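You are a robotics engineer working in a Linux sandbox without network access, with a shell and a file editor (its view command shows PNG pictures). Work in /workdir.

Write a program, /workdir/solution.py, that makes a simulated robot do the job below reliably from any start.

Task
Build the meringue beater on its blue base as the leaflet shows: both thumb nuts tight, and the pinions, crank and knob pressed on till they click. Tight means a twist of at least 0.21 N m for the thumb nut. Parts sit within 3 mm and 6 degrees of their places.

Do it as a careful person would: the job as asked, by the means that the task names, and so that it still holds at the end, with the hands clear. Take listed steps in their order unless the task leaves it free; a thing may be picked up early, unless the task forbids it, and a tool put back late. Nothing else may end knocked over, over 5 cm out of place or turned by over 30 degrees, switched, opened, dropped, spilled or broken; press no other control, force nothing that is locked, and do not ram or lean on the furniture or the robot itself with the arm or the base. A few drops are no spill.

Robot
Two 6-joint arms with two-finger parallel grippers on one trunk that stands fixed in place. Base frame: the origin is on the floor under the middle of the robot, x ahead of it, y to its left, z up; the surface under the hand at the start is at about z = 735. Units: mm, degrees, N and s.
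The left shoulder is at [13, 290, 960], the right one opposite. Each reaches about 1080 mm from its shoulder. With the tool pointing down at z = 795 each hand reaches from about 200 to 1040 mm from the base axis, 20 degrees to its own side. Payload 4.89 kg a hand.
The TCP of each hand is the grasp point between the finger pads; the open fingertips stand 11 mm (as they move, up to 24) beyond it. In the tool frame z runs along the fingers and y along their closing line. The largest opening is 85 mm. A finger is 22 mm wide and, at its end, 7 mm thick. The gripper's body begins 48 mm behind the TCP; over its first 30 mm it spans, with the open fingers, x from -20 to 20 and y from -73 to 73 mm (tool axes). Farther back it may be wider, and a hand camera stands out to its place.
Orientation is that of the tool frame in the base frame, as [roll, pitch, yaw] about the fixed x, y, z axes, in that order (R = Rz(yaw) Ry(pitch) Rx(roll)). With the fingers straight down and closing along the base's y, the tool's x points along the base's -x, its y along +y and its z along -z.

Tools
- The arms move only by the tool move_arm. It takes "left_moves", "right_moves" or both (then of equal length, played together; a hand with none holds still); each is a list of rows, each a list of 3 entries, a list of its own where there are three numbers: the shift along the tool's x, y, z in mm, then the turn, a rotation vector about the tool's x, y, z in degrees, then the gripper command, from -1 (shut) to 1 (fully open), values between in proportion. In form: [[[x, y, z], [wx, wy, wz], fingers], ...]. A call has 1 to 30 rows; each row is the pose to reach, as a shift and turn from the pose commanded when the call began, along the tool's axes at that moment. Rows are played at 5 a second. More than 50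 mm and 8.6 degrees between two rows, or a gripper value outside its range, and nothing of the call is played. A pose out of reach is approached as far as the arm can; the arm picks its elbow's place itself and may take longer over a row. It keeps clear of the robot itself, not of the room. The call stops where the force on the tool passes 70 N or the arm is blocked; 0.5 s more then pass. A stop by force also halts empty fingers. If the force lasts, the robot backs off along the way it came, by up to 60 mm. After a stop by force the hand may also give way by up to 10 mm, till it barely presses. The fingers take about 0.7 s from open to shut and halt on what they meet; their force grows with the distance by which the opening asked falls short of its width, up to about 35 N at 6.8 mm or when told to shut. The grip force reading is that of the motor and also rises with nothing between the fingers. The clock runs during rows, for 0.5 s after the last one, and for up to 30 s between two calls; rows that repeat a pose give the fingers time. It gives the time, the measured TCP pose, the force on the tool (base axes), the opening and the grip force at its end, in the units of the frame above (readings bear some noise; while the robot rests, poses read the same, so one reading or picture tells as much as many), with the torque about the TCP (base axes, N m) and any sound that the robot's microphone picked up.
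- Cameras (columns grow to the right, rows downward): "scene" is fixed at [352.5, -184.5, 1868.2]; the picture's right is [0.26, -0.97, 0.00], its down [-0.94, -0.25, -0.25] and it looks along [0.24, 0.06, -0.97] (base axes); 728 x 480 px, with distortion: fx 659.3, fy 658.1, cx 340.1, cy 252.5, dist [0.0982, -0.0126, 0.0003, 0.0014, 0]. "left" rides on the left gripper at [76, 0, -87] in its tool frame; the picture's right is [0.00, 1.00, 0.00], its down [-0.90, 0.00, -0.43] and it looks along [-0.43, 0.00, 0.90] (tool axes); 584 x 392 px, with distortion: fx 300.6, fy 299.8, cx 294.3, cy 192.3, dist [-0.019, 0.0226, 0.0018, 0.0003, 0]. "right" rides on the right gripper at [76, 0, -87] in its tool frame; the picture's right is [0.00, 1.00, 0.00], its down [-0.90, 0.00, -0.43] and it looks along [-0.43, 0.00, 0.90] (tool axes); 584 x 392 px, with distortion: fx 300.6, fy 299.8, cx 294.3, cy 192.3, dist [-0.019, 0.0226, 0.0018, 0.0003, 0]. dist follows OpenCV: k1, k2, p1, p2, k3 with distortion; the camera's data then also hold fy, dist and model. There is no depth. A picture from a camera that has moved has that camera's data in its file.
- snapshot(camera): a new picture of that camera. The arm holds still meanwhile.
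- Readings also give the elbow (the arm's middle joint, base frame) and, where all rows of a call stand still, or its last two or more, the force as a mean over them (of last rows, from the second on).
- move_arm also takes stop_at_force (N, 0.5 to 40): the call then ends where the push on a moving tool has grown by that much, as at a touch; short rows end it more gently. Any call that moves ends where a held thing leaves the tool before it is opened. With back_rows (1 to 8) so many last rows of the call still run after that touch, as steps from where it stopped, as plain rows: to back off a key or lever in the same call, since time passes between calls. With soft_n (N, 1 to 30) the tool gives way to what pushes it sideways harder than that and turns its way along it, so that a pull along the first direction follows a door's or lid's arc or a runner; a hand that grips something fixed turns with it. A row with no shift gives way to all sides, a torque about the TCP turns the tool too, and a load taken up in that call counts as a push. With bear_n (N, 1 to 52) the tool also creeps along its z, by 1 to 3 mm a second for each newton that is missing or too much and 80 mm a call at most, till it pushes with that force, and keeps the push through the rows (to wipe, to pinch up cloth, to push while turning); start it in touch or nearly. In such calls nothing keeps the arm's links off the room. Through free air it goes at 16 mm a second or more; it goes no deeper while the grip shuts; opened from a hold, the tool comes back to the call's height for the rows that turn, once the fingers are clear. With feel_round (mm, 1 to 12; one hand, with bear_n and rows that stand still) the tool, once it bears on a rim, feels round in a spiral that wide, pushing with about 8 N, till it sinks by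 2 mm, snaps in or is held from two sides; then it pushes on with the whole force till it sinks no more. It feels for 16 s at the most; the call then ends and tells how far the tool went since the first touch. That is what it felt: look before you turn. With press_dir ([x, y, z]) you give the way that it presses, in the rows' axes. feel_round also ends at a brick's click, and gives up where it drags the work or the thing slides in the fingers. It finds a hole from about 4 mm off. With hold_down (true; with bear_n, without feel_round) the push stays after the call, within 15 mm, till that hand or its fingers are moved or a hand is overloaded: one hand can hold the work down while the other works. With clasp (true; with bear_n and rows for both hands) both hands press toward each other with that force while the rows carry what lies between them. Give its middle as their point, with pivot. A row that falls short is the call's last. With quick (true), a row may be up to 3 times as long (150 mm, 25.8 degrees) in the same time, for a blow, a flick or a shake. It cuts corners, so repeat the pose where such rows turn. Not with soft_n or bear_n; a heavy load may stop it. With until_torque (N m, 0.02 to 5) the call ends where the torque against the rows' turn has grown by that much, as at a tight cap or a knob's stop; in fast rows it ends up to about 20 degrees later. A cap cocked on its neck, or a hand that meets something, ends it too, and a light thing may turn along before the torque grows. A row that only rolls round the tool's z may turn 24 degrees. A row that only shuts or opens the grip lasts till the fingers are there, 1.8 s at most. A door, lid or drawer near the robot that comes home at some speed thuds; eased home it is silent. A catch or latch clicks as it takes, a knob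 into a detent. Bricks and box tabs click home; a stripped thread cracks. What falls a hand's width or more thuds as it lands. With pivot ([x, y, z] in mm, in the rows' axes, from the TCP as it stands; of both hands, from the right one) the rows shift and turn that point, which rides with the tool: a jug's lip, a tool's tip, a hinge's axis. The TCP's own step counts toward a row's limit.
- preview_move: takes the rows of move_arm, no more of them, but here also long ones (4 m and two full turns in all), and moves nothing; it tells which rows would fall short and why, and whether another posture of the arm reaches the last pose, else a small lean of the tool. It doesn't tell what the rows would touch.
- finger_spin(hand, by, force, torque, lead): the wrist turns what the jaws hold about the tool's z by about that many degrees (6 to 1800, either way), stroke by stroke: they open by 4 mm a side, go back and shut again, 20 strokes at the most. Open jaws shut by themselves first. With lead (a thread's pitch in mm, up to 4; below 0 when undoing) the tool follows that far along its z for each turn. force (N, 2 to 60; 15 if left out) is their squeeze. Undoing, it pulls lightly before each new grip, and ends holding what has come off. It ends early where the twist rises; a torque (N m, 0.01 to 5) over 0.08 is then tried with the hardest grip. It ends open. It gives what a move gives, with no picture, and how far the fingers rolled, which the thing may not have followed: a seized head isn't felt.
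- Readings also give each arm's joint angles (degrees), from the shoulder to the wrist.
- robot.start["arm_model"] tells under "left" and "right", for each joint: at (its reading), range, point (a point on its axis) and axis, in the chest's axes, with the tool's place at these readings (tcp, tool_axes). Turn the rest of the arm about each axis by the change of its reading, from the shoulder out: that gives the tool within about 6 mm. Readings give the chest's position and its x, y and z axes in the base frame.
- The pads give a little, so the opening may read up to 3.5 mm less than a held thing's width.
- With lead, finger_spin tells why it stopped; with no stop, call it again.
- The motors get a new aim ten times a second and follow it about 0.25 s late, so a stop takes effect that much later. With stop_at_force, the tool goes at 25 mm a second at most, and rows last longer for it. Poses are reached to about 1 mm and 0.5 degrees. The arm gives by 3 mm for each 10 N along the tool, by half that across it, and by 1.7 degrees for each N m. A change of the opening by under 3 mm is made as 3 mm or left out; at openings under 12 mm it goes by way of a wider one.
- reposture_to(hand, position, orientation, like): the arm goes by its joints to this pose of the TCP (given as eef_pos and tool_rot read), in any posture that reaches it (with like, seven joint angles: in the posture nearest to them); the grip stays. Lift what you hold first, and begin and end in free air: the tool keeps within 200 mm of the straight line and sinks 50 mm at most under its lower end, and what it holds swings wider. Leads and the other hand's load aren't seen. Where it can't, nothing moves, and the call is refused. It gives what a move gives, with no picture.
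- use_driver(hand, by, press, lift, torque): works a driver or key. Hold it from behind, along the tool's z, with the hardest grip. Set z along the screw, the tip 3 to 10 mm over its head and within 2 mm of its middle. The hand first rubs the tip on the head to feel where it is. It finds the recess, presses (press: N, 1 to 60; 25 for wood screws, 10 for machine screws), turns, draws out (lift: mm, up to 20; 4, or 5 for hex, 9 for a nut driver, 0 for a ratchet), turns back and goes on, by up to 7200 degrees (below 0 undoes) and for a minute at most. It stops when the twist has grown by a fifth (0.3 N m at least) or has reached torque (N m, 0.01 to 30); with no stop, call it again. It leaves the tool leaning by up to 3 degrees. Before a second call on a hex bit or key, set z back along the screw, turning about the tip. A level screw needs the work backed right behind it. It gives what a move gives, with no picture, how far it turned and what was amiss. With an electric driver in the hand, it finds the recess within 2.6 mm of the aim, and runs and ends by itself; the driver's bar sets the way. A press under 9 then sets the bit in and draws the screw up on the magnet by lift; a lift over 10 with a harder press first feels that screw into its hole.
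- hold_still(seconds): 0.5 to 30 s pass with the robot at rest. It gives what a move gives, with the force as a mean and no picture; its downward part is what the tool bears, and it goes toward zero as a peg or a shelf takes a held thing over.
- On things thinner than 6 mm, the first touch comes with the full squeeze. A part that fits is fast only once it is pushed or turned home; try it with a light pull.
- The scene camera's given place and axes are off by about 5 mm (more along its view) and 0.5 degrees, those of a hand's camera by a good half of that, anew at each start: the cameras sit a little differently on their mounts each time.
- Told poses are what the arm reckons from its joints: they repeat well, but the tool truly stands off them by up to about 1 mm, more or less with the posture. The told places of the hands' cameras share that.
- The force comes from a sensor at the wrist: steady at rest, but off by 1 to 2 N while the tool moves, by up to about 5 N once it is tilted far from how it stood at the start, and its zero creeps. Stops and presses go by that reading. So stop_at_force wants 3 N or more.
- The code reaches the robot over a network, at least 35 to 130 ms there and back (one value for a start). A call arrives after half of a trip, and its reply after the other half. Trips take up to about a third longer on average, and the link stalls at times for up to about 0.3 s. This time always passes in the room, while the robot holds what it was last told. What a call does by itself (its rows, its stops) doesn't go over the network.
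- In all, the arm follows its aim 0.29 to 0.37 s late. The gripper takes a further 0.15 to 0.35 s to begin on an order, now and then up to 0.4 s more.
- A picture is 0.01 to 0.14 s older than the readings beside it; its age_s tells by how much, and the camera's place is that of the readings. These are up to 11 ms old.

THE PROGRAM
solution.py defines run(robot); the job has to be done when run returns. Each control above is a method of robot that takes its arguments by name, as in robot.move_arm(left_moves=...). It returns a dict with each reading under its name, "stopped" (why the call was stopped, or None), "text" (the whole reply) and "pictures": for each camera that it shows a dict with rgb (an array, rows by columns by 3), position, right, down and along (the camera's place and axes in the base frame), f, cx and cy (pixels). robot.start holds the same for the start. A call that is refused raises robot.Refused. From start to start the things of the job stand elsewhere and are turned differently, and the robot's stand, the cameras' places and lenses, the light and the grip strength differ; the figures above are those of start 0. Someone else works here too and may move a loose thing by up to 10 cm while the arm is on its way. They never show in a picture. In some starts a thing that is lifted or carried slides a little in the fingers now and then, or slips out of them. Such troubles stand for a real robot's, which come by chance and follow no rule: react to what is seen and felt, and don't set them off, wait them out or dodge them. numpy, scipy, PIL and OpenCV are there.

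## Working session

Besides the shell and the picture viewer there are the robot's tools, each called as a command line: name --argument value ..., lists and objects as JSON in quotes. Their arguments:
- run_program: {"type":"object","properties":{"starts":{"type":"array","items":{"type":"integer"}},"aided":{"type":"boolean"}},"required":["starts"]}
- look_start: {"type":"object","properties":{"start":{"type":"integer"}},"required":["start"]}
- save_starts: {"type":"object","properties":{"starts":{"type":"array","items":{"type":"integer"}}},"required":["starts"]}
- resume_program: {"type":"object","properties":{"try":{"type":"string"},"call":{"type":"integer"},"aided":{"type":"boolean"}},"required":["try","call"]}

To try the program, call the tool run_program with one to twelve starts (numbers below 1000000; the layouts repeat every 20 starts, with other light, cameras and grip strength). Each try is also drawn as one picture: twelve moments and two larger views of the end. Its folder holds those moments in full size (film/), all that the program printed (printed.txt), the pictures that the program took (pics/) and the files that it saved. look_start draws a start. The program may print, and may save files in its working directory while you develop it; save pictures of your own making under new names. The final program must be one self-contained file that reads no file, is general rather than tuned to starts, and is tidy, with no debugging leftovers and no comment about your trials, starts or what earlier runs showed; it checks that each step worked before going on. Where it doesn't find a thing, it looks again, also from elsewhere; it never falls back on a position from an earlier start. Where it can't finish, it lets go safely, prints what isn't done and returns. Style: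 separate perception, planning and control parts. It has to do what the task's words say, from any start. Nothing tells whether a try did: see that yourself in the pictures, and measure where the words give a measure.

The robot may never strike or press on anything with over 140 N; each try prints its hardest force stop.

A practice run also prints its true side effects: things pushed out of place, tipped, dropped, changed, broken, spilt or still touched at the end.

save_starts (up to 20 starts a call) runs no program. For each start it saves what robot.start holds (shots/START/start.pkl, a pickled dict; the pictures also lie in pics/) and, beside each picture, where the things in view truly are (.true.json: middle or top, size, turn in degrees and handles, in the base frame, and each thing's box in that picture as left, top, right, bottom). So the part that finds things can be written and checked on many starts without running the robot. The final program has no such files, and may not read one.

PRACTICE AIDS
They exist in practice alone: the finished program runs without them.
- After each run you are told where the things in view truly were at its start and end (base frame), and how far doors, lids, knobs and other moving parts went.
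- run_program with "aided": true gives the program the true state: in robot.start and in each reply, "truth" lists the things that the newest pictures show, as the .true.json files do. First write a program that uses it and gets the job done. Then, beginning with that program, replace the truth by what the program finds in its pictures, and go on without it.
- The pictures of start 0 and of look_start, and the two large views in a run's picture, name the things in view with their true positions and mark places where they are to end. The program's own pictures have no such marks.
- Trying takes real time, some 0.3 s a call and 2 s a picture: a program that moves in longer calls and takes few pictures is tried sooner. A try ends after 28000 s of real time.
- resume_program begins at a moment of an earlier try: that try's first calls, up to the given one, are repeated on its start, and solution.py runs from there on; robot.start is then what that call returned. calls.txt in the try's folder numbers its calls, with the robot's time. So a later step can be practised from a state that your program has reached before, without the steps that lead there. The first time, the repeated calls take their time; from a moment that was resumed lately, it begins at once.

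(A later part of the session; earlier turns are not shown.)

run_program --starts '[380,381,385,388,390,391,393,394,395,396,397,399]'

```text
start 380: the program ran to its end; ended at 1478 s after 501 calls; force stops 0; side effects: none; picture: runs/048_start380/film.png
truly, at the start (base frame, mm): beater base middle [681.0, -56.0, 829.0], turned -89.0 degrees; beater jar middle [477.0, 150.0, 791.0], turned 88.0 degrees; jar seal middle [720.0, 150.0, 741.0], turned -96.0 degrees; gear deck middle [731.0, -307.0, 752.0], turned -93.0 degrees; beater whisk middle [577.0, 204.0, 752.0], turned -123.0 degrees; beater whisk middle [784.0, 182.0, 805.0], turned -165.0 degrees; red drive gear middle [525.0, -447.0, 763.0], turned 151.0 degrees; gear bridge middle [615.0, -305.0, 754.0], turned -90.0 degrees; brass pinion middle [578.0, 68.0, 743.0], turned 165.0 degrees; brass pinion middle [565.0, -131.0, 743.0], turned 48.0 degrees; thumb nut middle [572.0, 159.0, 743.0], turned -10.0 degrees; thumb nut middle [521.0, -8.0, 743.0], turned 145.0 degrees; beater crank middle [410.0, -201.0, 744.0], turned 50.0 degrees; wooden crank knob middle [816.0, 394.0, 746.0], turned -92.0 degrees; bridge rest middle [609.0, -305.0, 743.0], turned -90.0 degrees; gear block middle [537.0, -225.0, 744.0], turned -90.0 degrees
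truly, at the end (base frame, mm): beater base middle [681.0, -56.0, 829.0], turned -89.0 degrees; beater jar middle [681.0, -57.0, 806.0], turned 59.0 degrees; jar seal middle [681.0, -56.0, 860.0], turned -137.0 degrees; gear deck middle [681.0, -56.0, 884.0], turned -89.0 degrees; beater whisk middle [670.0, -77.0, 829.0], turned 0.0 degrees; beater whisk middle [669.0, -35.0, 829.0], turned -133.0 degrees; red drive gear middle [701.0, -56.0, 897.0], turned 166.0 degrees; gear bridge middle [693.0, -56.0, 904.0], turned -89.0 degrees; brass pinion middle [669.0, -35.0, 891.0], turned 140.0 degrees; brass pinion middle [670.0, -77.0, 891.0], turned 99.0 degrees; thumb nut middle [679.0, 26.0, 915.0], turned -38.0 degrees; thumb nut middle [682.0, -138.0, 915.0], turned -177.0 degrees; beater crank middle [701.0, -80.0, 924.0], turned -90.0 degrees; wooden crank knob middle [701.0, -105.0, 937.0], turned 139.0 degrees
The beater is built.

start 381: the program ran to its end; ended at 1604 s after 549 calls; force stops 0; side effects: none; picture: runs/048_start381/film.png
truly, at the start (base frame, mm): beater base middle [760.0, -109.0, 829.0], turned -90.0 degrees; beater jar middle [588.0, 114.0, 791.0], turned 51.0 degrees; jar seal middle [673.0, 345.0, 741.0], turned 0.0 degrees; gear deck middle [845.0, -336.0, 752.0], turned -87.0 degrees; beater whisk middle [901.0, 261.0, 805.0], turned 164.0 degrees; beater whisk middle [721.0, 367.0, 753.0], turned -66.0 degrees; red drive gear middle [556.0, -163.0, 763.0], turned -175.0 degrees; gear bridge middle [731.0, -340.0, 754.0], turned -90.0 degrees; brass pinion middle [655.0, -335.0, 743.0], turned 164.0 degrees; brass pinion middle [548.0, -66.0, 743.0], turned -99.0 degrees; thumb nut middle [872.0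, -55.0, 743.0], turned 76.0 degrees; thumb nut middle [561.0, -284.0, 743.0], turned 29.0 degrees; beater crank middle [487.0, -275.0, 744.0], turned -76.0 degrees; wooden crank knob middle [840.0, 58.0, 746.0], turned 135.0 degrees; gear block middle [637.0, -275.0, 744.0], turned -90.0 degrees; bridge rest middle [725.0, -340.0, 743.0], turned -90.0 degrees
truly, at the end (base frame, mm): beater base middle [760.0, -109.0, 829.0], turned -89.0 degrees; beater jar middle [761.0, -109.0, 806.0], turned 21.0 degrees; jar seal middle [761.0, -109.0, 860.0], turned -10.0 degrees; gear deck middle [760.0, -110.0, 884.0], turned -89.0 degrees; beater whisk middle [748.0, -89.0, 829.0], turned -167.0 degrees; beater whisk middle [749.0, -131.0, 829.0], turned -69.0 degrees; red drive gear middle [780.0, -110.0, 897.0], turned 165.0 degrees; gear bridge middle [771.0, -109.0, 904.0], turned -89.0 degrees; brass pinion middle [749.0, -131.0, 891.0], turned -84.0 degrees; brass pinion middle [748.0, -89.0, 891.0], turned -149.0 degrees; thumb nut middle [761.0, -191.0, 915.0], turned 65.0 degrees; thumb nut middle [759.0, -27.0, 915.0], turned 8.0 degrees; beater crank middle [780.0, -133.0, 924.0], turned -90.0 degrees; wooden crank knob middle [779.0, -159.0, 937.0], turned 178.0 degrees
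Trouble: the whisk slipped out of the fingers.
The beater is built.

start 385: the program ran to its end; ended at 1388 s after 485 calls; force stops 0; side effects: none; picture: runs/048_start385/film.png
truly, at the start (base frame, mm): beater base middle [806.0, -86.0, 829.0], turned -83.0 degrees; beater jar middle [647.0, 317.0, 791.0], turned 111.0 degrees; jar seal middle [835.0, 111.0, 741.0], turned -99.0 degrees; gear deck middle [888.0, -360.0, 752.0], turned -84.0 degrees; beater whisk middle [710.0, 170.0, 805.0], turned -161.0 degrees; beater whisk middle [878.0, 35.0, 759.0], turned 52.0 degrees; red drive gear middle [516.0, -167.0, 763.0], turned 131.0 degrees; gear bridge middle [781.0, -340.0, 754.0], turned -90.0 degrees; brass pinion middle [694.0, -72.0, 743.0], turned -25.0 degrees; brass pinion middle [607.0, -139.0, 743.0], turned 130.0 degrees; thumb nut middle [647.0, -388.0, 743.0], turned 168.0 degrees; thumb nut middle [580.0, -40.0, 743.0], turned 37.0 degrees; beater crank middle [575.0, -287.0, 744.0], turned 88.0 degrees; wooden crank knob middle [670.0, 92.0, 746.0], turned 74.0 degrees; gear block middle [687.0, -275.0, 744.0], turned -90.0 degrees; bridge rest middle [775.0, -340.0, 743.0], turned -90.0 degrees
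truly, at the end (base frame, mm): beater base middle [806.0, -86.0, 829.0], turned -83.0 degrees; beater jar middle [806.0, -87.0, 806.0], turned 72.0 degrees; jar seal middle [806.0, -87.0, 860.0], turned 132.0 degrees; gear deck middle [807.0, -86.0, 884.0], turned -83.0 degrees; beater whisk middle [792.0, -66.0, 829.0], turned -167.0 degrees; beater whisk middle [797.0, -108.0, 829.0], turned -25.0 degrees; red drive gear middle [826.0, -84.0, 897.0], turned 130.0 degrees; gear bridge middle [817.0, -85.0, 904.0], turned -83.0 degrees; brass pinion middle [797.0, -108.0, 891.0], turned 27.0 degrees; brass pinion middle [792.0, -66.0, 891.0], turned 159.0 degrees; thumb nut middle [796.0, -5.0, 915.0], turned -138.0 degrees; thumb nut middle [816.0, -168.0, 915.0], turned -69.0 degrees; beater crank middle [830.0, -108.0, 924.0], turned -80.0 degrees; wooden crank knob middle [834.0, -134.0, 936.0], turned -170.0 degrees
The beater is built.

start 388: the program ran to its end; ended at 1442 s after 496 calls; force stops 0; side effects: none; picture: runs/048_start388/film.png
truly, at the start (base frame, mm): beater base middle [820.0, -95.0, 829.0], turned -92.0 degrees; beater jar middle [546.0, 107.0, 791.0], turned 22.0 degrees; jar seal middle [873.0, 111.0, 741.0], turned -91.0 degrees; gear deck middle [890.0, -335.0, 752.0], turned -90.0 degrees; beater whisk middle [877.0, 112.0, 805.0], turned 58.0 degrees; beater whisk middle [769.0, 57.0, 805.0], turned 30.0 degrees; red drive gear middle [613.0, -119.0, 763.0], turned -94.0 degrees; gear bridge middle [778.0, -359.0, 754.0], turned -87.0 degrees; brass pinion middle [740.0, 127.0, 743.0], turned -106.0 degrees; brass pinion middle [929.0, -198.0, 743.0], turned -66.0 degrees; thumb nut middle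 [622.0, 8.0, 743.0], turned -78.0 degrees; thumb nut middle [695.0, -352.0, 743.0], turned -87.0 degrees; beater crank middle [550.0, -404.0, 744.0], turned 9.0 degrees; wooden crank knob middle [928.0, -46.0, 746.0], turned 8.0 degrees; gear block middle [687.0, -275.0, 744.0], turned -90.0 degrees; bridge rest middle [773.0, -359.0, 743.0], turned -87.0 degrees
truly, at the end (base frame, mm): beater base middle [820.0, -95.0, 829.0], turned -92.0 degrees; beater jar middle [820.0, -94.0, 806.0], turned 9.0 degrees; jar seal middle [820.0, -94.0, 860.0], turned 60.0 degrees; gear deck middle [821.0, -95.0, 884.0], turned -92.0 degrees; beater whisk middle [809.0, -115.0, 829.0], turned -11.0 degrees; beater whisk middle [810.0, -74.0, 829.0], turned 61.0 degrees; red drive gear middle [840.0, -95.0, 897.0], turned -106.0 degrees; gear bridge middle [832.0, -95.0, 904.0], turned -92.0 degrees; brass pinion middle [810.0, -74.0, 891.0], turned -152.0 degrees; brass pinion middle [809.0, -115.0, 891.0], turned -44.0 degrees; thumb nut middle [823.0, -13.0, 915.0], turned -143.0 degrees; thumb nut middle [818.0, -177.0, 915.0], turned 25.0 degrees; beater crank middle [840.0, -119.0, 924.0], turned -90.0 degrees; wooden crank knob middle [840.0, -144.0, 937.0], turned -151.0 degrees
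The beater is built.

start 390: the program ran to its end; ended at 828 s after 358 calls; force stops 0; side effects: none; picture: runs/048_start390/film.png
truly, at the start (base frame, mm): beater base middle [654.0, -58.0, 829.0], turned -91.0 degrees; beater jar middle [575.0, 158.0, 791.0], turned -88.0 degrees; jar seal middle [745.0, 157.0, 741.0], turned -97.0 degrees; gear deck middle [738.0, -290.0, 752.0], turned -86.0 degrees; beater whisk middle [763.0, 336.0, 805.0], turned -19.0 degrees; beater whisk middle [817.0, 218.0, 805.0], turned 123.0 degrees; red drive gear middle [429.0, -380.0, 763.0], turned -58.0 degrees; gear bridge middle [623.0, -293.0, 754.0], turned -90.0 degrees; brass pinion middle [771.0, 18.0, 743.0], turned -7.0 degrees; brass pinion middle [551.0, -9.0, 743.0], turned -47.0 degrees; thumb nut middle [416.0, 202.0, 743.0], turned -32.0 degrees; thumb nut middle [421.0, -203.0, 743.0], turned 62.0 degrees; beater crank middle [502.0, -339.0, 744.0], turned -85.0 degrees; wooden crank knob middle [532.0, -145.0, 746.0], turned -107.0 degrees; leaflet middle [922.0, -40.0, 868.0], turned -90.0 degrees; whisk rack middle [685.0, 305.0, 800.0], turned -90.0 degrees
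truly, at the end (base frame, mm): beater base middle [654.0, -58.0, 829.0], turned -91.0 degrees; beater jar middle [560.0, -81.0, 802.0], turned -138.0 degrees; jar seal middle [745.0, 157.0, 741.0], turned -97.0 degrees; gear deck middle [738.0, -290.0, 752.0], turned -86.0 degrees; beater whisk middle [763.0, 336.0, 805.0], turned -19.0 degrees; beater whisk middle [817.0, 218.0, 805.0], turned 123.0 degrees; red drive gear middle [429.0, -380.0, 763.0], turned -58.0 degrees; gear bridge middle [623.0, -293.0, 754.0], turned -90.0 degrees; brass pinion middle [771.0, 18.0, 743.0], turned -7.0 degrees; brass pinion middle [551.0, -9.0, 743.0], turned -47.0 degrees; thumb nut middle [416.0, 202.0, 743.0], turned -32.0 degrees; thumb nut middle [421.0, -203.0, 743.0], turned 62.0 degrees; beater crank middle [502.0, -339.0, 744.0], turned -85.0 degrees; wooden crank knob middle [517.0, -148.0, 746.0], turned 180.0 degrees
Trouble: the jar is not on the beater.
Trouble: the jar is not where it was.
Trouble: the jar cannot be found or taken.
Trouble: the jar cannot be found or taken.
Trouble: the jar cannot be found or taken.
Trouble: the jar cannot be found or taken.
Trouble: the jar cannot be found or taken.
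Trouble: the jar cannot be found or taken.
Trouble: the jar cannot be found or taken.
Trouble: the jar cannot be found or taken.
Trouble: the jar cannot be found or taken.
Trouble: the jar cannot be found or taken.
Trouble: the jar is not where it was.
Trouble: the jar cannot be found or taken.
Gave up: the jar cannot be found or taken.
Not done: jar, seal, deck, left whisk, right whisk, left pinion, right pinion, drive gear, bridge, left thumb nut, right thumb nut, crank, knob.

start 391: the program ran to its end; ended at 1502 s after 510 calls; force stops 0; side effects: none; picture: runs/048_start391/film.png
truly, at the start (base frame, mm): beater base middle [878.0, -99.0, 829.0], turned -87.0 degrees; beater jar middle [635.0, -132.0, 791.0], turned -174.0 degrees; jar seal middle [942.0, 101.0, 741.0], turned -171.0 degrees; gear deck middle [942.0, -329.0, 752.0], turned -97.0 degrees; beater whisk middle [787.0, 216.0, 753.0], turned 112.0 degrees; beater whisk middle [798.0, 286.0, 805.0], turned -138.0 degrees; red drive gear middle [637.0, -1.0, 763.0], turned -57.0 degrees; gear bridge middle [831.0, -340.0, 754.0], turned -90.0 degrees; brass pinion middle [639.0, 148.0, 743.0], turned 159.0 degrees; brass pinion middle [993.0, -144.0, 743.0], turned -116.0 degrees; thumb nut middle [763.0, 92.0, 743.0], turned -98.0 degrees; thumb nut middle [690.0, 87.0, 743.0], turned 24.0 degrees; beater crank middle [724.0, -364.0, 744.0], turned -45.0 degrees; wooden crank knob middle [843.0, 61.0, 746.0], turned -91.0 degrees; gear block middle [737.0, -275.0, 744.0], turned -90.0 degrees; bridge rest middle [825.0, -340.0, 743.0], turned -90.0 degrees
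truly, at the end (base frame, mm): beater base middle [848.0, -106.0, 829.0], turned -88.0 degrees; beater jar middle [848.0, -105.0, 806.0], turned -155.0 degrees; jar seal middle [848.0, -105.0, 860.0], turned 159.0 degrees; gear deck middle [848.0, -105.0, 884.0], turned -88.0 degrees; beater whisk middle [837.0, -127.0, 829.0], turned 7.0 degrees; beater whisk middle [836.0, -85.0, 829.0], turned -150.0 degrees; red drive gear middle [868.0, -105.0, 897.0], turned -73.0 degrees; gear bridge middle [860.0, -105.0, 904.0], turned -88.0 degrees; brass pinion middle [836.0, -85.0, 891.0], turned -146.0 degrees; brass pinion middle [837.0, -127.0, 891.0], turned -124.0 degrees; thumb nut middle [851.0, -188.0, 915.0], turned -34.0 degrees; thumb nut middle [845.0, -24.0, 915.0], turned 8.0 degrees; beater crank middle [869.0, -129.0, 924.0], turned -88.0 degrees; wooden crank knob middle [870.0, -154.0, 937.0], turned 124.0 degrees
Trouble: the gear has moved.
The beater is built.

start 393: the program ran to its end; ended at 1740 s after 649 calls; force stops 0; side effects: none; picture: runs/048_start393/film.png
truly, at the start (base frame, mm): beater base middle [844.0, -87.0, 829.0], turned 174.0 degrees; beater jar middle [716.0, 113.0, 791.0], turned 116.0 degrees; jar seal middle [895.0, 135.0, 741.0], turned -87.0 degrees; gear deck middle [890.0, -285.0, 752.0], turned -90.0 degrees; beater whisk middle [612.0, 213.0, 805.0], turned 105.0 degrees; beater whisk middle [881.0, 88.0, 752.0], turned -24.0 degrees; red drive gear middle [746.0, -486.0, 763.0], turned 152.0 degrees; gear bridge middle [770.0, -297.0, 754.0], turned -82.0 degrees; brass pinion middle [909.0, 44.0, 743.0], turned 84.0 degrees; brass pinion middle [639.0, -89.0, 743.0], turned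 -144.0 degrees; thumb nut middle [663.0, -28.0, 743.0], turned -23.0 degrees; thumb nut middle [652.0, -301.0, 743.0], turned 151.0 degrees; beater crank middle [533.0, -125.0, 744.0], turned -104.0 degrees; wooden crank knob middle [714.0, 340.0, 746.0], turned -16.0 degrees; gear block middle [687.0, -225.0, 744.0], turned -90.0 degrees; bridge rest middle [765.0, -297.0, 743.0], turned -82.0 degrees
truly, at the end (base frame, mm): beater base middle [800.0, -92.0, 829.0], turned 180.0 degrees; beater jar middle [801.0, -92.0, 806.0], turned 99.0 degrees; jar seal middle [801.0, -92.0, 860.0], turned -158.0 degrees; gear deck middle [801.0, -92.0, 884.0], turned 180.0 degrees; beater whisk middle [822.0, -80.0, 829.0], turned 123.0 degrees; beater whisk middle [781.0, -80.0, 829.0], turned 20.0 degrees; red drive gear middle [800.0, -112.0, 897.0], turned 164.0 degrees; gear bridge middle [801.0, -104.0, 904.0], turned 180.0 degrees; brass pinion middle [781.0, -80.0, 891.0], turned 74.0 degrees; brass pinion middle [822.0, -80.0, 891.0], turned -143.0 degrees; thumb nut middle [718.0, -92.0, 915.0], turned -45.0 degrees; thumb nut middle [882.0, -93.0, 915.0], turned 105.0 degrees; beater crank middle [776.0, -112.0, 924.0], turned 179.0 degrees; wooden crank knob middle [751.0, -112.0, 936.0], turned -128.0 degrees
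Trouble: the jar has moved.
Trouble: the whisk slipped out of the fingers.
Trouble: the pinion slipped out of the fingers.
Trouble: the knob does not go in.
The beater is built.

start 394: the program ran to its end; ended at 1436 s after 516 calls; force stops 0; side effects: none; picture: runs/048_start394/film.png
truly, at the start (base frame, mm): beater base middle [577.0, -109.0, 829.0], turned 162.0 degrees; beater jar middle [631.0, 69.0, 791.0], turned -100.0 degrees; jar seal middle [784.0, 74.0, 741.0], turned -72.0 degrees; gear deck middle [791.0, -269.0, 752.0], turned -95.0 degrees; beater whisk middle [751.0, 28.0, 755.0], turned 166.0 degrees; beater whisk middle [528.0, 154.0, 805.0], turned 73.0 degrees; red drive gear middle [674.0, -501.0, 763.0], turned 167.0 degrees; gear bridge middle [681.0, -331.0, 754.0], turned -93.0 degrees; brass pinion middle [786.0, -36.0, 743.0], turned 14.0 degrees; brass pinion middle [472.0, -341.0, 743.0], turned 158.0 degrees; thumb nut middle [516.0, -235.0, 743.0], turned -4.0 degrees; thumb nut middle [520.0, 61.0, 743.0], turned -176.0 degrees; beater crank middle [538.0, -350.0, 744.0], turned 179.0 degrees; wooden crank knob middle [706.0, 377.0, 746.0], turned 144.0 degrees; whisk rack middle [735.0, 255.0, 800.0], turned -90.0 degrees; gear block middle [587.0, -275.0, 744.0], turned -90.0 degrees
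truly, at the end (base frame, mm): beater base middle [577.0, -109.0, 829.0], turned 162.0 degrees; beater jar middle [577.0, -110.0, 806.0], turned -100.0 degrees; jar seal middle [577.0, -110.0, 860.0], turned -77.0 degrees; gear deck middle [577.0, -109.0, 884.0], turned 162.0 degrees; beater whisk middle [561.0, -91.0, 829.0], turned -119.0 degrees; beater whisk middle [601.0, -105.0, 829.0], turned 98.0 degrees; red drive gear middle [571.0, -128.0, 897.0], turned -111.0 degrees; gear bridge middle [574.0, -121.0, 904.0], turned 162.0 degrees; brass pinion middle [601.0, -105.0, 891.0], turned -55.0 degrees; brass pinion middle [561.0, -91.0, 891.0], turned -178.0 degrees; thumb nut middle [499.0, -84.0, 915.0], turned -51.0 degrees; thumb nut middle [655.0, -135.0, 915.0], turned -119.0 degrees; beater crank middle [549.0, -120.0, 924.0], turned 159.0 degrees; wooden crank knob middle [525.0, -111.0, 937.0], turned 160.0 degrees
The beater is built.

start 395: the program ran to its end; ended at 1457 s after 522 calls; force stops 0; side effects: none; picture: runs/048_start395/film.png
truly, at the start (base frame, mm): beater base middle [769.0, -30.0, 829.0], turned -94.0 degrees; beater jar middle [649.0, 157.0, 791.0], turned 174.0 degrees; jar seal middle [783.0, 155.0, 741.0], turned -92.0 degrees; gear deck middle [839.0, -299.0, 752.0], turned -90.0 degrees; beater whisk middle [766.0, 136.0, 805.0], turned -105.0 degrees; beater whisk middle [644.0, 351.0, 805.0], turned -155.0 degrees; red drive gear middle [650.0, -96.0, 763.0], turned -8.0 degrees; gear bridge middle [734.0, -278.0, 754.0], turned -90.0 degrees; brass pinion middle [709.0, 268.0, 743.0], turned 145.0 degrees; brass pinion middle [437.0, 118.0, 743.0], turned -90.0 degrees; thumb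 nut middle [662.0, -283.0, 743.0], turned -26.0 degrees; thumb nut middle [515.0, 157.0, 743.0], turned 127.0 degrees; beater crank middle [604.0, -384.0, 744.0], turned -129.0 degrees; wooden crank knob middle [660.0, -29.0, 746.0], turned 96.0 degrees; gear block middle [637.0, -225.0, 744.0], turned -90.0 degrees; bridge rest middle [728.0, -278.0, 743.0], turned -90.0 degrees
truly, at the end (base frame, mm): beater base middle [769.0, -29.0, 829.0], turned -94.0 degrees; beater jar middle [769.0, -30.0, 806.0], turned 154.0 degrees; jar seal middle [769.0, -30.0, 860.0], turned -112.0 degrees; gear deck middle [769.0, -29.0, 884.0], turned -94.0 degrees; beater whisk middle [756.0, -49.0, 829.0], turned 15.0 degrees; beater whisk middle [759.0, -7.0, 829.0], turned 169.0 degrees; red drive gear middle [789.0, -31.0, 897.0], turned 12.0 degrees; gear bridge middle [780.0, -31.0, 904.0], turned -94.0 degrees; brass pinion middle [756.0, -49.0, 891.0], turned 149.0 degrees; brass pinion middle [759.0, -7.0, 891.0], turned -155.0 degrees; thumb nut middle [763.0, -111.0, 915.0], turned 95.0 degrees; thumb nut middle [775.0, 52.0, 915.0], turned 104.0 degrees; beater crank middle [787.0, -56.0, 923.0], turned -94.0 degrees; wooden crank knob middle [785.0, -81.0, 936.0], turned -168.0 degrees
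The beater is built.

start 396: the program ran to its end; ended at 1674 s after 578 calls; force stops 0; side effects: none; picture: runs/048_start396/film.png
truly, at the start (base frame, mm): beater base middle [775.0, -82.0, 829.0], turned -90.0 degrees; beater jar middle [462.0, -72.0, 791.0], turned 98.0 degrees; jar seal middle [744.0, 105.0, 741.0], turned 101.0 degrees; gear deck middle [847.0, -302.0, 752.0], turned -87.0 degrees; beater whisk middle [755.0, 370.0, 805.0], turned 116.0 degrees; beater whisk middle [803.0, 72.0, 805.0], turned 129.0 degrees; red drive gear middle [628.0, -182.0, 763.0], turned 23.0 degrees; gear bridge middle [727.0, -366.0, 754.0], turned -84.0 degrees; brass pinion middle [606.0, 1.0, 743.0], turned -4.0 degrees; brass pinion middle [566.0, -64.0, 743.0], turned 117.0 degrees; thumb nut middle [596.0, -385.0, 743.0], turned 66.0 degrees; thumb nut middle [885.0, -31.0, 743.0], turned -139.0 degrees; beater crank middle [492.0, -310.0, 744.0], turned 94.0 degrees; wooden crank knob middle [599.0, 172.0, 746.0], turned 35.0 degrees; bridge rest middle [722.0, -367.0, 743.0], turned -84.0 degrees; gear block middle [637.0, -275.0, 744.0], turned -90.0 degrees
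truly, at the end (base frame, mm): beater base middle [775.0, -82.0, 829.0], turned -90.0 degrees; beater jar middle [776.0, -82.0, 806.0], turned 94.0 degrees; gear deck middle [775.0, -82.0, 884.0], turned -90.0 degrees; beater whisk middle [764.0, -61.0, 829.0], turned 29.0 degrees; beater whisk middle [763.0, -103.0, 829.0], turned 75.0 degrees; red drive gear middle [795.0, -82.0, 897.0], turned -30.0 degrees; gear bridge middle [787.0, -82.0, 904.0], turned -90.0 degrees; brass pinion middle [763.0, -103.0, 891.0], turned 23.0 degrees; brass pinion middle [764.0, -61.0, 891.0], turned 75.0 degrees; thumb nut middle [775.0, -164.0, 915.0], turned -38.0 degrees; thumb nut middle [775.0, 0.0, 915.0], turned -142.0 degrees; beater crank middle [796.0, -107.0, 924.0], turned -89.0 degrees; wooden crank knob middle [796.0, -132.0, 936.0], turned -79.0 degrees
Trouble: the bridge slipped out of the fingers.
Trouble: the nut slipped out of the fingers.
Trouble: the crank slipped out of the fingers.
The beater is built.

start 397: the program ran to its end; ended at 1655 s after 597 calls; force stops 0; side effects: none; picture: runs/048_start397/film.png
truly, at the start (base frame, mm): beater base middle [755.0, -39.0, 829.0], turned -88.0 degrees; beater jar middle [464.0, 4.0, 791.0], turned 93.0 degrees; jar seal middle [799.0, 146.0, 741.0], turned -86.0 degrees; gear deck middle [791.0, -262.0, 752.0], turned -87.0 degrees; beater whisk middle [537.0, 238.0, 805.0], turned -7.0 degrees; beater whisk middle [803.0, 167.0, 805.0], turned -180.0 degrees; red drive gear middle [465.0, -282.0, 763.0], turned 78.0 degrees; gear bridge middle [672.0, -309.0, 754.0], turned -83.0 degrees; brass pinion middle [599.0, 17.0, 743.0], turned 94.0 degrees; brass pinion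 middle [456.0, 113.0, 743.0], turned 134.0 degrees; thumb nut middle [630.0, 74.0, 743.0], turned -6.0 degrees; thumb nut middle [550.0, -134.0, 743.0], turned -26.0 degrees; beater crank middle [677.0, -495.0, 744.0], turned -63.0 degrees; wooden crank knob middle [630.0, 316.0, 746.0], turned 131.0 degrees; whisk rack middle [735.0, 305.0, 800.0], turned -90.0 degrees; gear block middle [587.0, -225.0, 744.0], turned -90.0 degrees
truly, at the end (base frame, mm): beater base middle [755.0, -39.0, 829.0], turned -88.0 degrees; beater jar middle [754.0, -39.0, 806.0], turned 93.0 degrees; jar seal middle [754.0, -39.0, 860.0], turned -108.0 degrees; gear deck middle [756.0, -39.0, 884.0], turned -88.0 degrees; beater whisk middle [744.0, -18.0, 829.0], turned -32.0 degrees; beater whisk middle [745.0, -60.0, 829.0], turned 138.0 degrees; red drive gear middle [776.0, -38.0, 897.0], turned 139.0 degrees; gear bridge middle [767.0, -38.0, 904.0], turned -87.0 degrees; brass pinion middle [745.0, -60.0, 891.0], turned 92.0 degrees; brass pinion middle [744.0, -18.0, 891.0], turned 170.0 degrees; thumb nut middle [759.0, -121.0, 915.0], turned 14.0 degrees; thumb nut middle [752.0, 43.0, 915.0], turned -9.0 degrees; beater crank middle [777.0, -62.0, 924.0], turned -87.0 degrees; wooden crank knob middle [779.0, -87.0, 937.0], turned 180.0 degrees
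Trouble: the bridge slipped out of the fingers.
Trouble: the bridge slipped out of the fingers.
The beater is built.

start 399: the program ran to its end; ended at 1397 s after 570 calls; force stops 0; side effects: none; picture: runs/048_start399/film.png
truly, at the start (base frame, mm): beater base middle [690.0, -52.0, 829.0], turned -94.0 degrees; beater jar middle [451.0, 226.0, 791.0], turned -159.0 degrees; jar seal middle [699.0, 144.0, 741.0], turned -104.0 degrees; gear deck middle [779.0, -391.0, 752.0], turned -110.0 degrees; beater whisk middle [590.0, 197.0, 805.0], turned -174.0 degrees; beater whisk middle [461.0, 69.0, 805.0], turned -159.0 degrees; red drive gear middle [443.0, -375.0, 763.0], turned -177.0 degrees; gear bridge middle [627.0, -308.0, 754.0], turned -79.0 degrees; brass pinion middle [565.0, 93.0, 743.0], turned -110.0 degrees; brass pinion middle [539.0, -114.0, 743.0], turned -161.0 degrees; thumb nut middle [391.0, -107.0, 743.0], turned 100.0 degrees; thumb nut middle [486.0, -64.0, 743.0], turned -169.0 degrees; beater crank middle [443.0, -265.0, 744.0], turned -46.0 degrees; wooden crank knob middle [544.0, 26.0, 746.0], turned 104.0 degrees; leaflet middle [906.0, 3.0, 868.0], turned -89.0 degrees; whisk rack middle [685.0, 305.0, 800.0], turned -90.0 degrees
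truly, at the end (base frame, mm): beater base middle [690.0, -52.0, 829.0], turned -94.0 degrees; beater jar middle [691.0, -53.0, 806.0], turned 167.0 degrees; jar seal middle [691.0, -53.0, 860.0], turned 32.0 degrees; gear deck middle [691.0, -52.0, 884.0], turned -95.0 degrees; beater whisk middle [677.0, -72.0, 829.0], turned 77.0 degrees; beater whisk middle [681.0, -30.0, 829.0], turned -166.0 degrees; red drive gear middle [710.0, -54.0, 897.0], turned -109.0 degrees; gear bridge middle [702.0, -53.0, 904.0], turned -95.0 degrees; brass pinion middle [677.0, -72.0, 891.0], turned -144.0 degrees; brass pinion middle [681.0, -30.0, 891.0], turned -116.0 degrees; thumb nut middle [697.0, 30.0, 915.0], turned 20.0 degrees; beater crank middle [443.0, -265.0, 744.0], turned -46.0 degrees; wooden crank knob middle [544.0, 26.0, 746.0], turned 104.0 degrees
Trouble: the nut slipped out of the fingers.
Trouble: the nut slipped out of the fingers.
Trouble: the nut is not where it was.
Trouble: the nut cannot be found or taken.
Trouble: the nut cannot be found or taken.
Trouble: the nut cannot be found or taken.
Trouble: the nut cannot be found or taken.
Trouble: the nut cannot be found or taken.
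Trouble: the nut cannot be found or taken.
Trouble: the nut cannot be found or taken.
Trouble: the nut cannot be found or taken.
Trouble: no camera gets a view of the nut.
Trouble: no camera gets a view of the nut.
Trouble: no camera gets a view of the nut.
Gave up: no camera gets a view of the nut.
Not done: right thumb nut, crank, knob.
```

```bash
cd /workdir; ls runs/048_start390 runs/048_start390/film; ls runs/048_start390/pics | head -80; cat runs/048_start390/calls.txt | cut -c1-220 | head -70
```

```text
runs/048_start390:
calls.txt
film
film.png
pics
printed.txt
solution.py

runs/048_start390/film:
00_0s.png
01_48s.png
02_82s.png
03_106s.png
04_144s.png
05_189s.png
06_267s.png
07_350s.png
08_434s.png
09_539s.png
10_668s.png
11_828s.png
000_left.json
000_left.png
000_right.json
000_right.png
000_scene.json
000_scene.png
003_left.json
003_left.png
006_left.json
006_left.png
008_left.json
008_left.png
012_right.json
012_right.png
014_right.json
014_right.png
017_right.json
017_right.png
020_right.json
020_right.png
022_right.json
022_right.png
026_left.json
026_left.png
029_left.json
029_left.png
032_left.json
032_left.png
041_left.json
041_left.png
047_left.json
047_left.png
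051_left.json
051_left.png
054_left.json
054_left.png
061_right.json
061_right.png
063_right.json
063_right.png
066_right.json
066_right.png
068_right.json
068_right.png
072_left.json
072_left.png
074_left.json
074_left.png
076_left.json
076_left.png
082_right.json
082_right.png
084_right.json
084_right.png
087_right.json
087_right.png
089_right.json
089_right.png
092_right.json
092_right.png
096_left.json
096_left.png
098_left.json
098_left.png
100_left.json
100_left.png
106_right.json
106_right.png
108_right.json
108_right.png
110_right.json
110_right.png
114_left.json
114_left.png
122_right.json
122_right.png
126_left.json
126_left.png
128_left.json
128_left.png
1 2.0 s move_arm
2 4.7 s move_arm
3 4.8 s snapshot
4 7.2 s move_arm
5 7.2 s snapshot
6 9.4 s move_arm
7 9.5 s snapshot
8 13.6 s move_arm
9 15.8 s move_arm
10 15.8 s snapshot
11 18.2 s move_arm
12 18.2 s snapshot
13 20.4 s move_arm
14 20.5 s snapshot
15 48.1 s move_arm
16 48.1 s snapshot
17 52.5 s move_arm
18 52.6 s snapshot
19 61.8 s move_arm
20 65.4 s move_arm
21 65.5 s snapshot
22 69.6 s move_arm
23 69.7 s snapshot
24 72.0 s move_arm
25 74.6 s move_arm
26 74.7 s snapshot
27 77.3 s move_arm
28 79.6 s move_arm
29 81.5 s move_arm
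30 83.7 s move_arm
31 88.5 s move_arm
32 88.5 s snapshot
33 90.4 s move_arm
34 92.1 s move_arm
35 93.9 s move_arm
36 95.6 s move_arm
37 95.7 s snapshot
38 99.2 s move_arm
39 101.4 s move_arm
40 101.4 s snapshot
41 105.7 s move_arm
42 105.8 s snapshot
43 113.8 s move_arm
44 114.9 s move_arm
45 115.9 s move_arm
46 120.0 s move_arm
47 120.0 s snapshot
48 124.3 s move_arm
49 124.4 s snapshot
50 130.4 s move_arm
51 130.5 s snapshot
52 134.8 s move_arm
53 134.9 s snapshot
54 143.5 s move_arm
55 146.1 s move_arm
56 146.2 s snapshot
57 148.6 s move_arm
58 148.7 s snapshot
59 150.9 s move_arm
60 150.9 s snapshot
61 155.3 s move_arm
62 156.4 s move_arm
63 157.4 s move_arm
64 160.0 s move_arm
65 160.1 s snapshot
66 162.5 s move_arm
67 162.5 s snapshot
68 164.7 s move_arm
69 164.8 s snapshot
70 173.0 s move_arm
```

View /workdir/runs/048_start390/film.png

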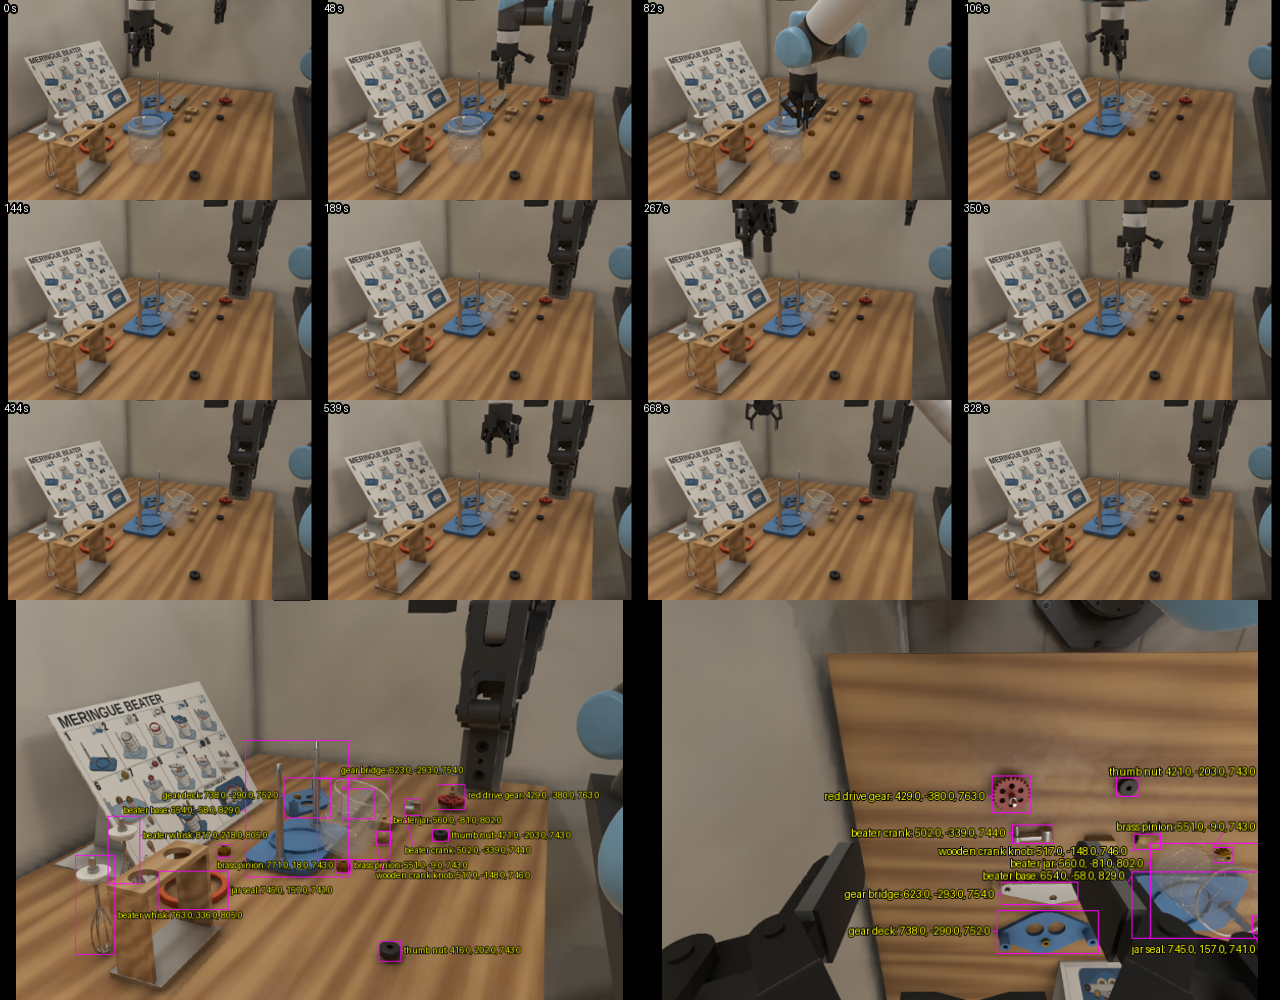

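View /workdir/runs/048_start399/film.png

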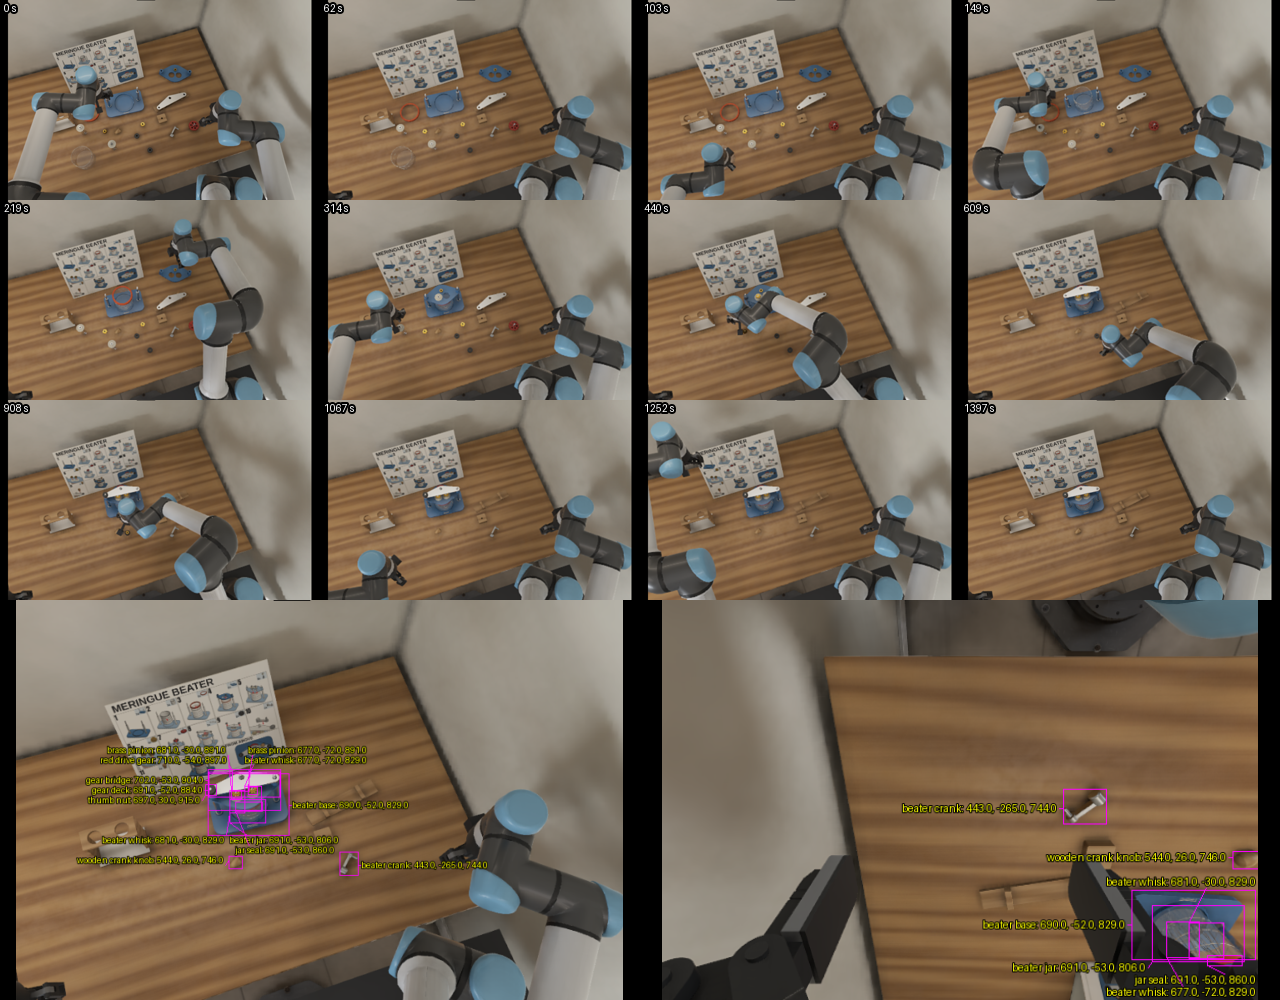

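```bash
cd /workdir && cat dv.py | head -80; ls src; ls runs/048_start399/pics | grep png | tr '\n' ' '
```

```text
"""dev: load the sources + drawing helpers"""
import os; os.environ.setdefault('OMP_NUM_THREADS','1'); os.environ.setdefault('OPENBLAS_NUM_THREADS','1')
import pickle, glob, time, json, build
_src=build.source(); open('/workdir/tmp/src_all.py','w').write(_src)
exec(compile(_src,'/workdir/tmp/src_all.py','exec'))
np.set_printoptions(precision=2,suppress=True,linewidth=170)
def tool_of(s,h): return pose(s[h+'_eef_pos'],Rotation.from_euler('xyz',s[h+'_tool_rot'],degrees=True).as_matrix())
def load_views(files):
    R=[pickle.load(open(f,'rb')) for f in files]; out=[]; M={}
    for h in ('left','right'):
        sh=[r['pictures'][h] for r in R if h in r['pictures'] and r['state'][h+'_width']>84]
        if sh: M[h]=find_mount(sh)[0]
    for f,r in zip(files,R):
        h,p=list(r['pictures'].items())[0]; T=tool_of(r['state'],h)
        v=Picture(p,T,M[h],r['state'][h+'_width']); v.name=f.split('/')[-1][:-4]; v.truth=r.get('truth'); v.hand=h; out.append(v)
    return out
def show(v,bodies,half=None,size=400,c=None,gain=1.2,others=(),label=''):
    if half is None:
        s=-size/v.height; M=np.array([[s,0,-s*v.width],[0,s,size]]); dims=(int(-s*v.width),size)
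    else:
        c=bodies[0].middle if c is None else np.array(c,float); u=v.project(c); d=(c-v.eye)@v.camera[:3,2]
        s=-size/(2*half*v.data['f']/d); M=np.array([[s,0,size/2-s*u[0]],[0,s,size/2-s*u[1]]]); dims=(size,size)
    im=np.clip(cv2.warpAffine(v.data['rgb'][:,:,::-1],M,dims,flags=cv2.INTER_CUBIC)*gain,0,255).astype(np.uint8)
    for b in bodies:
        P,_=outline_in(v,b.kind,b.pose,[o for o in list(bodies)+list(others) if o is not b],2000)
        for q in v.project(apply(b.pose,P))*s+M[:,2]: cv2.circle(im,tuple(np.round(q*8).astype(int)),6,(0,255,0),-1,cv2.LINE_AA,3)
    cv2.putText(im,getattr(v,'name','')+' '+label,(3,14),0,0.45,(0,255,255),1)
    return im
def grid(ims,n,out='/workdir/tmp/a.png'):
    ims=list(ims)
    while len(ims)%n: ims.append(np.zeros_like(ims[0]))
    cv2.imwrite(out,np.vstack([np.hstack(ims[i:i+n]) for i in range(0,len(ims),n)]))
def pv(f):
    r=pickle.load(open(f if f.endswith('.pkl') else f+'.pkl','rb')); h,p=list(r['pictures'].items())[0]; T=tool_of(r['state'],h)
    v=Picture(p,T,inverse(T)@r['camera'],r['state'][h+'_width']); v.name=f.split('/')[-1]; v.hand=h; v.tool=T; return v
def last(): return sorted(glob.glob('/workdir/runs/*'))[-1]+'/'
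def survey_views(s):
    d=glob.glob(f'/workdir/runs/01[12]_start{20+s}')[0]
    return load_views([f'{d}/{h}{k}.pkl' for h in ('left','right') for k in range(3)])
def ortho(V,level,area,cell=1.0):
    x,y=np.meshgrid(np.arange(area[2],area[0],-cell),np.arange(area[3],area[1],-cell),indexing='ij'); P=np.dstack([x,y,np.full_like(x,735+level)]); out=[]
    for v in V:
        px=v.project(P); out.append(np.clip(v.sample(v.image,px)*v.contains(px)[...,None]*1.1,0,255).astype(np.uint8)[...,::-1])
    return out
KINDS={k.name:k for k in (BASE,JAR,SEAL,DECK,WHISK,PINION,GEAR,BRIDGE,NUT,CRANK,KNOB,RACK,BLOCK,BRIDGE_REST,LEAFLET)}
def saved_bodies(s): return [Body(KINDS[n],T) for n,T in pickle.load(open(f'/workdir/tmp/scene{s}.pkl','rb'))[2]]
def rp(run,n):
    """picture n of a run, with the belief at that time"""
    d=glob.glob(f'/workdir/runs/*{run}')[-1] if not run.startswith('/') else run
    d=sorted(glob.glob(f'/workdir/runs/*{run}'))[-1]
    r=pickle.load(open(f'{d}/p{n:03d}.pkl','rb')); data=dict(r['data'],rgb=cv2.imdecode(r['png'],1))
    v=Picture(data,r['tool'],r['mount'],r['width']); v.name=f'p{n}'; v.truth=r['truth']; v.hand=r['hand']; v.held=r['held']; v.t=r['t']
    sc=Scene(); sc.bench=Bench(*r['bench']); sc.bodies=[Body(KINDS[k],T,b) for k,T,b in r['bodies']]; sc.built={k:sc.bodies[i] for k,i in r['built'].items()}
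    v.scene=sc; v.load=None if r['load'] is None else sc.bodies[r['load']]
    return v
def ROUTE(sc,arm,a,b,opening,load=None,held=None): return Router(sc,arm,opening,load,held).rows(a,b)
route=ROUTE
def run_pics(run,limit=999):
    """all hand pictures of a run without hooks, with the tool pose recovered from the told camera"""
    d=sorted(glob.glob(f'/workdir/runs/*{run}'))[-1]; told={'left':(75.76,0.13,-86.27),'right':(75.0,0.51,-85.16)}; raw=[]
    for f in sorted(glob.glob(d+'/pics/*.json')):
        n,h=f.split('/')[-1][:-5].split('_')
        if h=="scene" or int(n)==0 or len(raw)>=limit: continue
        j=json.load(open(f)); j['rgb']=cv2.imread(f[:-4]+'png')[:,:,::-1].copy()
        R=Rotation.from_matrix(np.array([j['right'],j['down'],j['along']]).T).as_matrix()
        M=NOMINAL_MOUNT.copy(); M[:3,3]=told[h]
        raw.append((int(n),h,j,pose(j['position'],R)@inverse(M)))
    M={h:find_mount([j for n,g,j,T in raw if g==h][:3])[0] for h in told}; out=[]
    for n,h,j,T in raw:
        v=Picture(j,T,M[h],85.2); v.name=f'{n}{h[0]}'; v.n=n; v.hand=h; out.append(v)
    return out
def offline_survey(V,sc=None,verbose=True):
    sc=sc or Scene()
    if sc.lacks(LEAFLET): sc.bench=find_bench(Overview(V,*WHOLE_AREA))
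    for k in filter(sc.lacks,SEARCH_ORDER):
        r=sc.detect(sc.overview(V,*WHOLE_AREA,sc.bodies),k,sc.bodies)
        if verbose: print(k.name,k.sure,' '.join(f'{s:.2f}@{Body(k,T).middle[0]:.0f},{Body(k,T).middle[1]:.0f}t{tilt(T):.0f}' for s,T in r[:5]))
        for s,T in r:
            if sc.lacks(k) and s>=k.sure and not overlaps(Body(k,T),sc.bodies): sc.put(Body(k,T),T)
    return sc
00_head.py
10_geometry.py
20_parts.py
30_vision.py
35_survey.py
36_fallen.py
37_scene.py
40_planning.py
45_moves.py
50_control.py
60_job.py
000_left.png 000_right.png 000_scene.png 003_left.png 006_left.png 008_left.png 014_right.png 017_right.png 019_right.png 026_left.png 035_right.png 044_left.png 046_left.png 050_left.png 061_left.png 065_left.png 072_left.png 076_left.png 078_left.png 082_left.png 090_left.png 092_left.png 099_left.png 106_right.png 114_right.png 116_right.png 119_right.png 123_right.png 126_right.png 129_right.png 136_right.png 138_right.png 146_right.png 151_left.png 153_left.png 157_left.png 163_left.png 166_left.png 173_left.png 177_left.png 179_left.png 182_left.png 189_left.png 191_left.png 199_left.png 204_right.png 206_right.png 209_right.png 216_right.png 218_right.png 224_right.png 228_right.png 235_right.png 239_right.png 241_right.png 244_right.png 253_right.png 255_right.png 261_right.png 264_right.png 272_right.png 277_right.png 279_right.png 283_right.png 291_right.png 293_right.png 300_right.png 303_right.png 305_right.png 308_right.png 317_right.png 319_right.png 325_right.png 328_right.png 330_right.png 334_right.png 342_right.png 344_right.png 350_right.png 358_left.png 370_left.png 376_right.png 378_right.png 381_right.png 391_right.png 393_right.png 395_right.png 397_right.png 399_right.png 401_right.png 404_right.png 406_right.png 409_right.png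 415_right.png 424_right.png 426_right.png 428_right.png 430_right.png 433_right.png 442_right.png 444_right.png 447_right.png 449_right.png 454_left.png 456_left.png 458_left.png 463_right.png 465_right.png 467_right.png 473_left.png 475_left.png 477_left.png 482_right.png 484_right.png 486_right.png 493_left.png 495_left.png 498_left.png 500_left.png 504_left.png 509_right.png 511_right.png 513_right.png 520_left.png 522_left.png 526_left.png 533_right.png 536_right.png 538_right.png 543_left.png 545_left.png 547_left.png 552_right.png 554_right.png 556_right.png 561_left.png 563_left.png 566_left.png 571_right.png 573_right.png 577_right.png 582_left.png 584_left.png 588_left.png 593_right.png 595_right.png 597_right.png 605_left.png 609_left.png 611_left.png 616_right.png 618_right.png 620_right.png 622_right.png 624_right.png 
```

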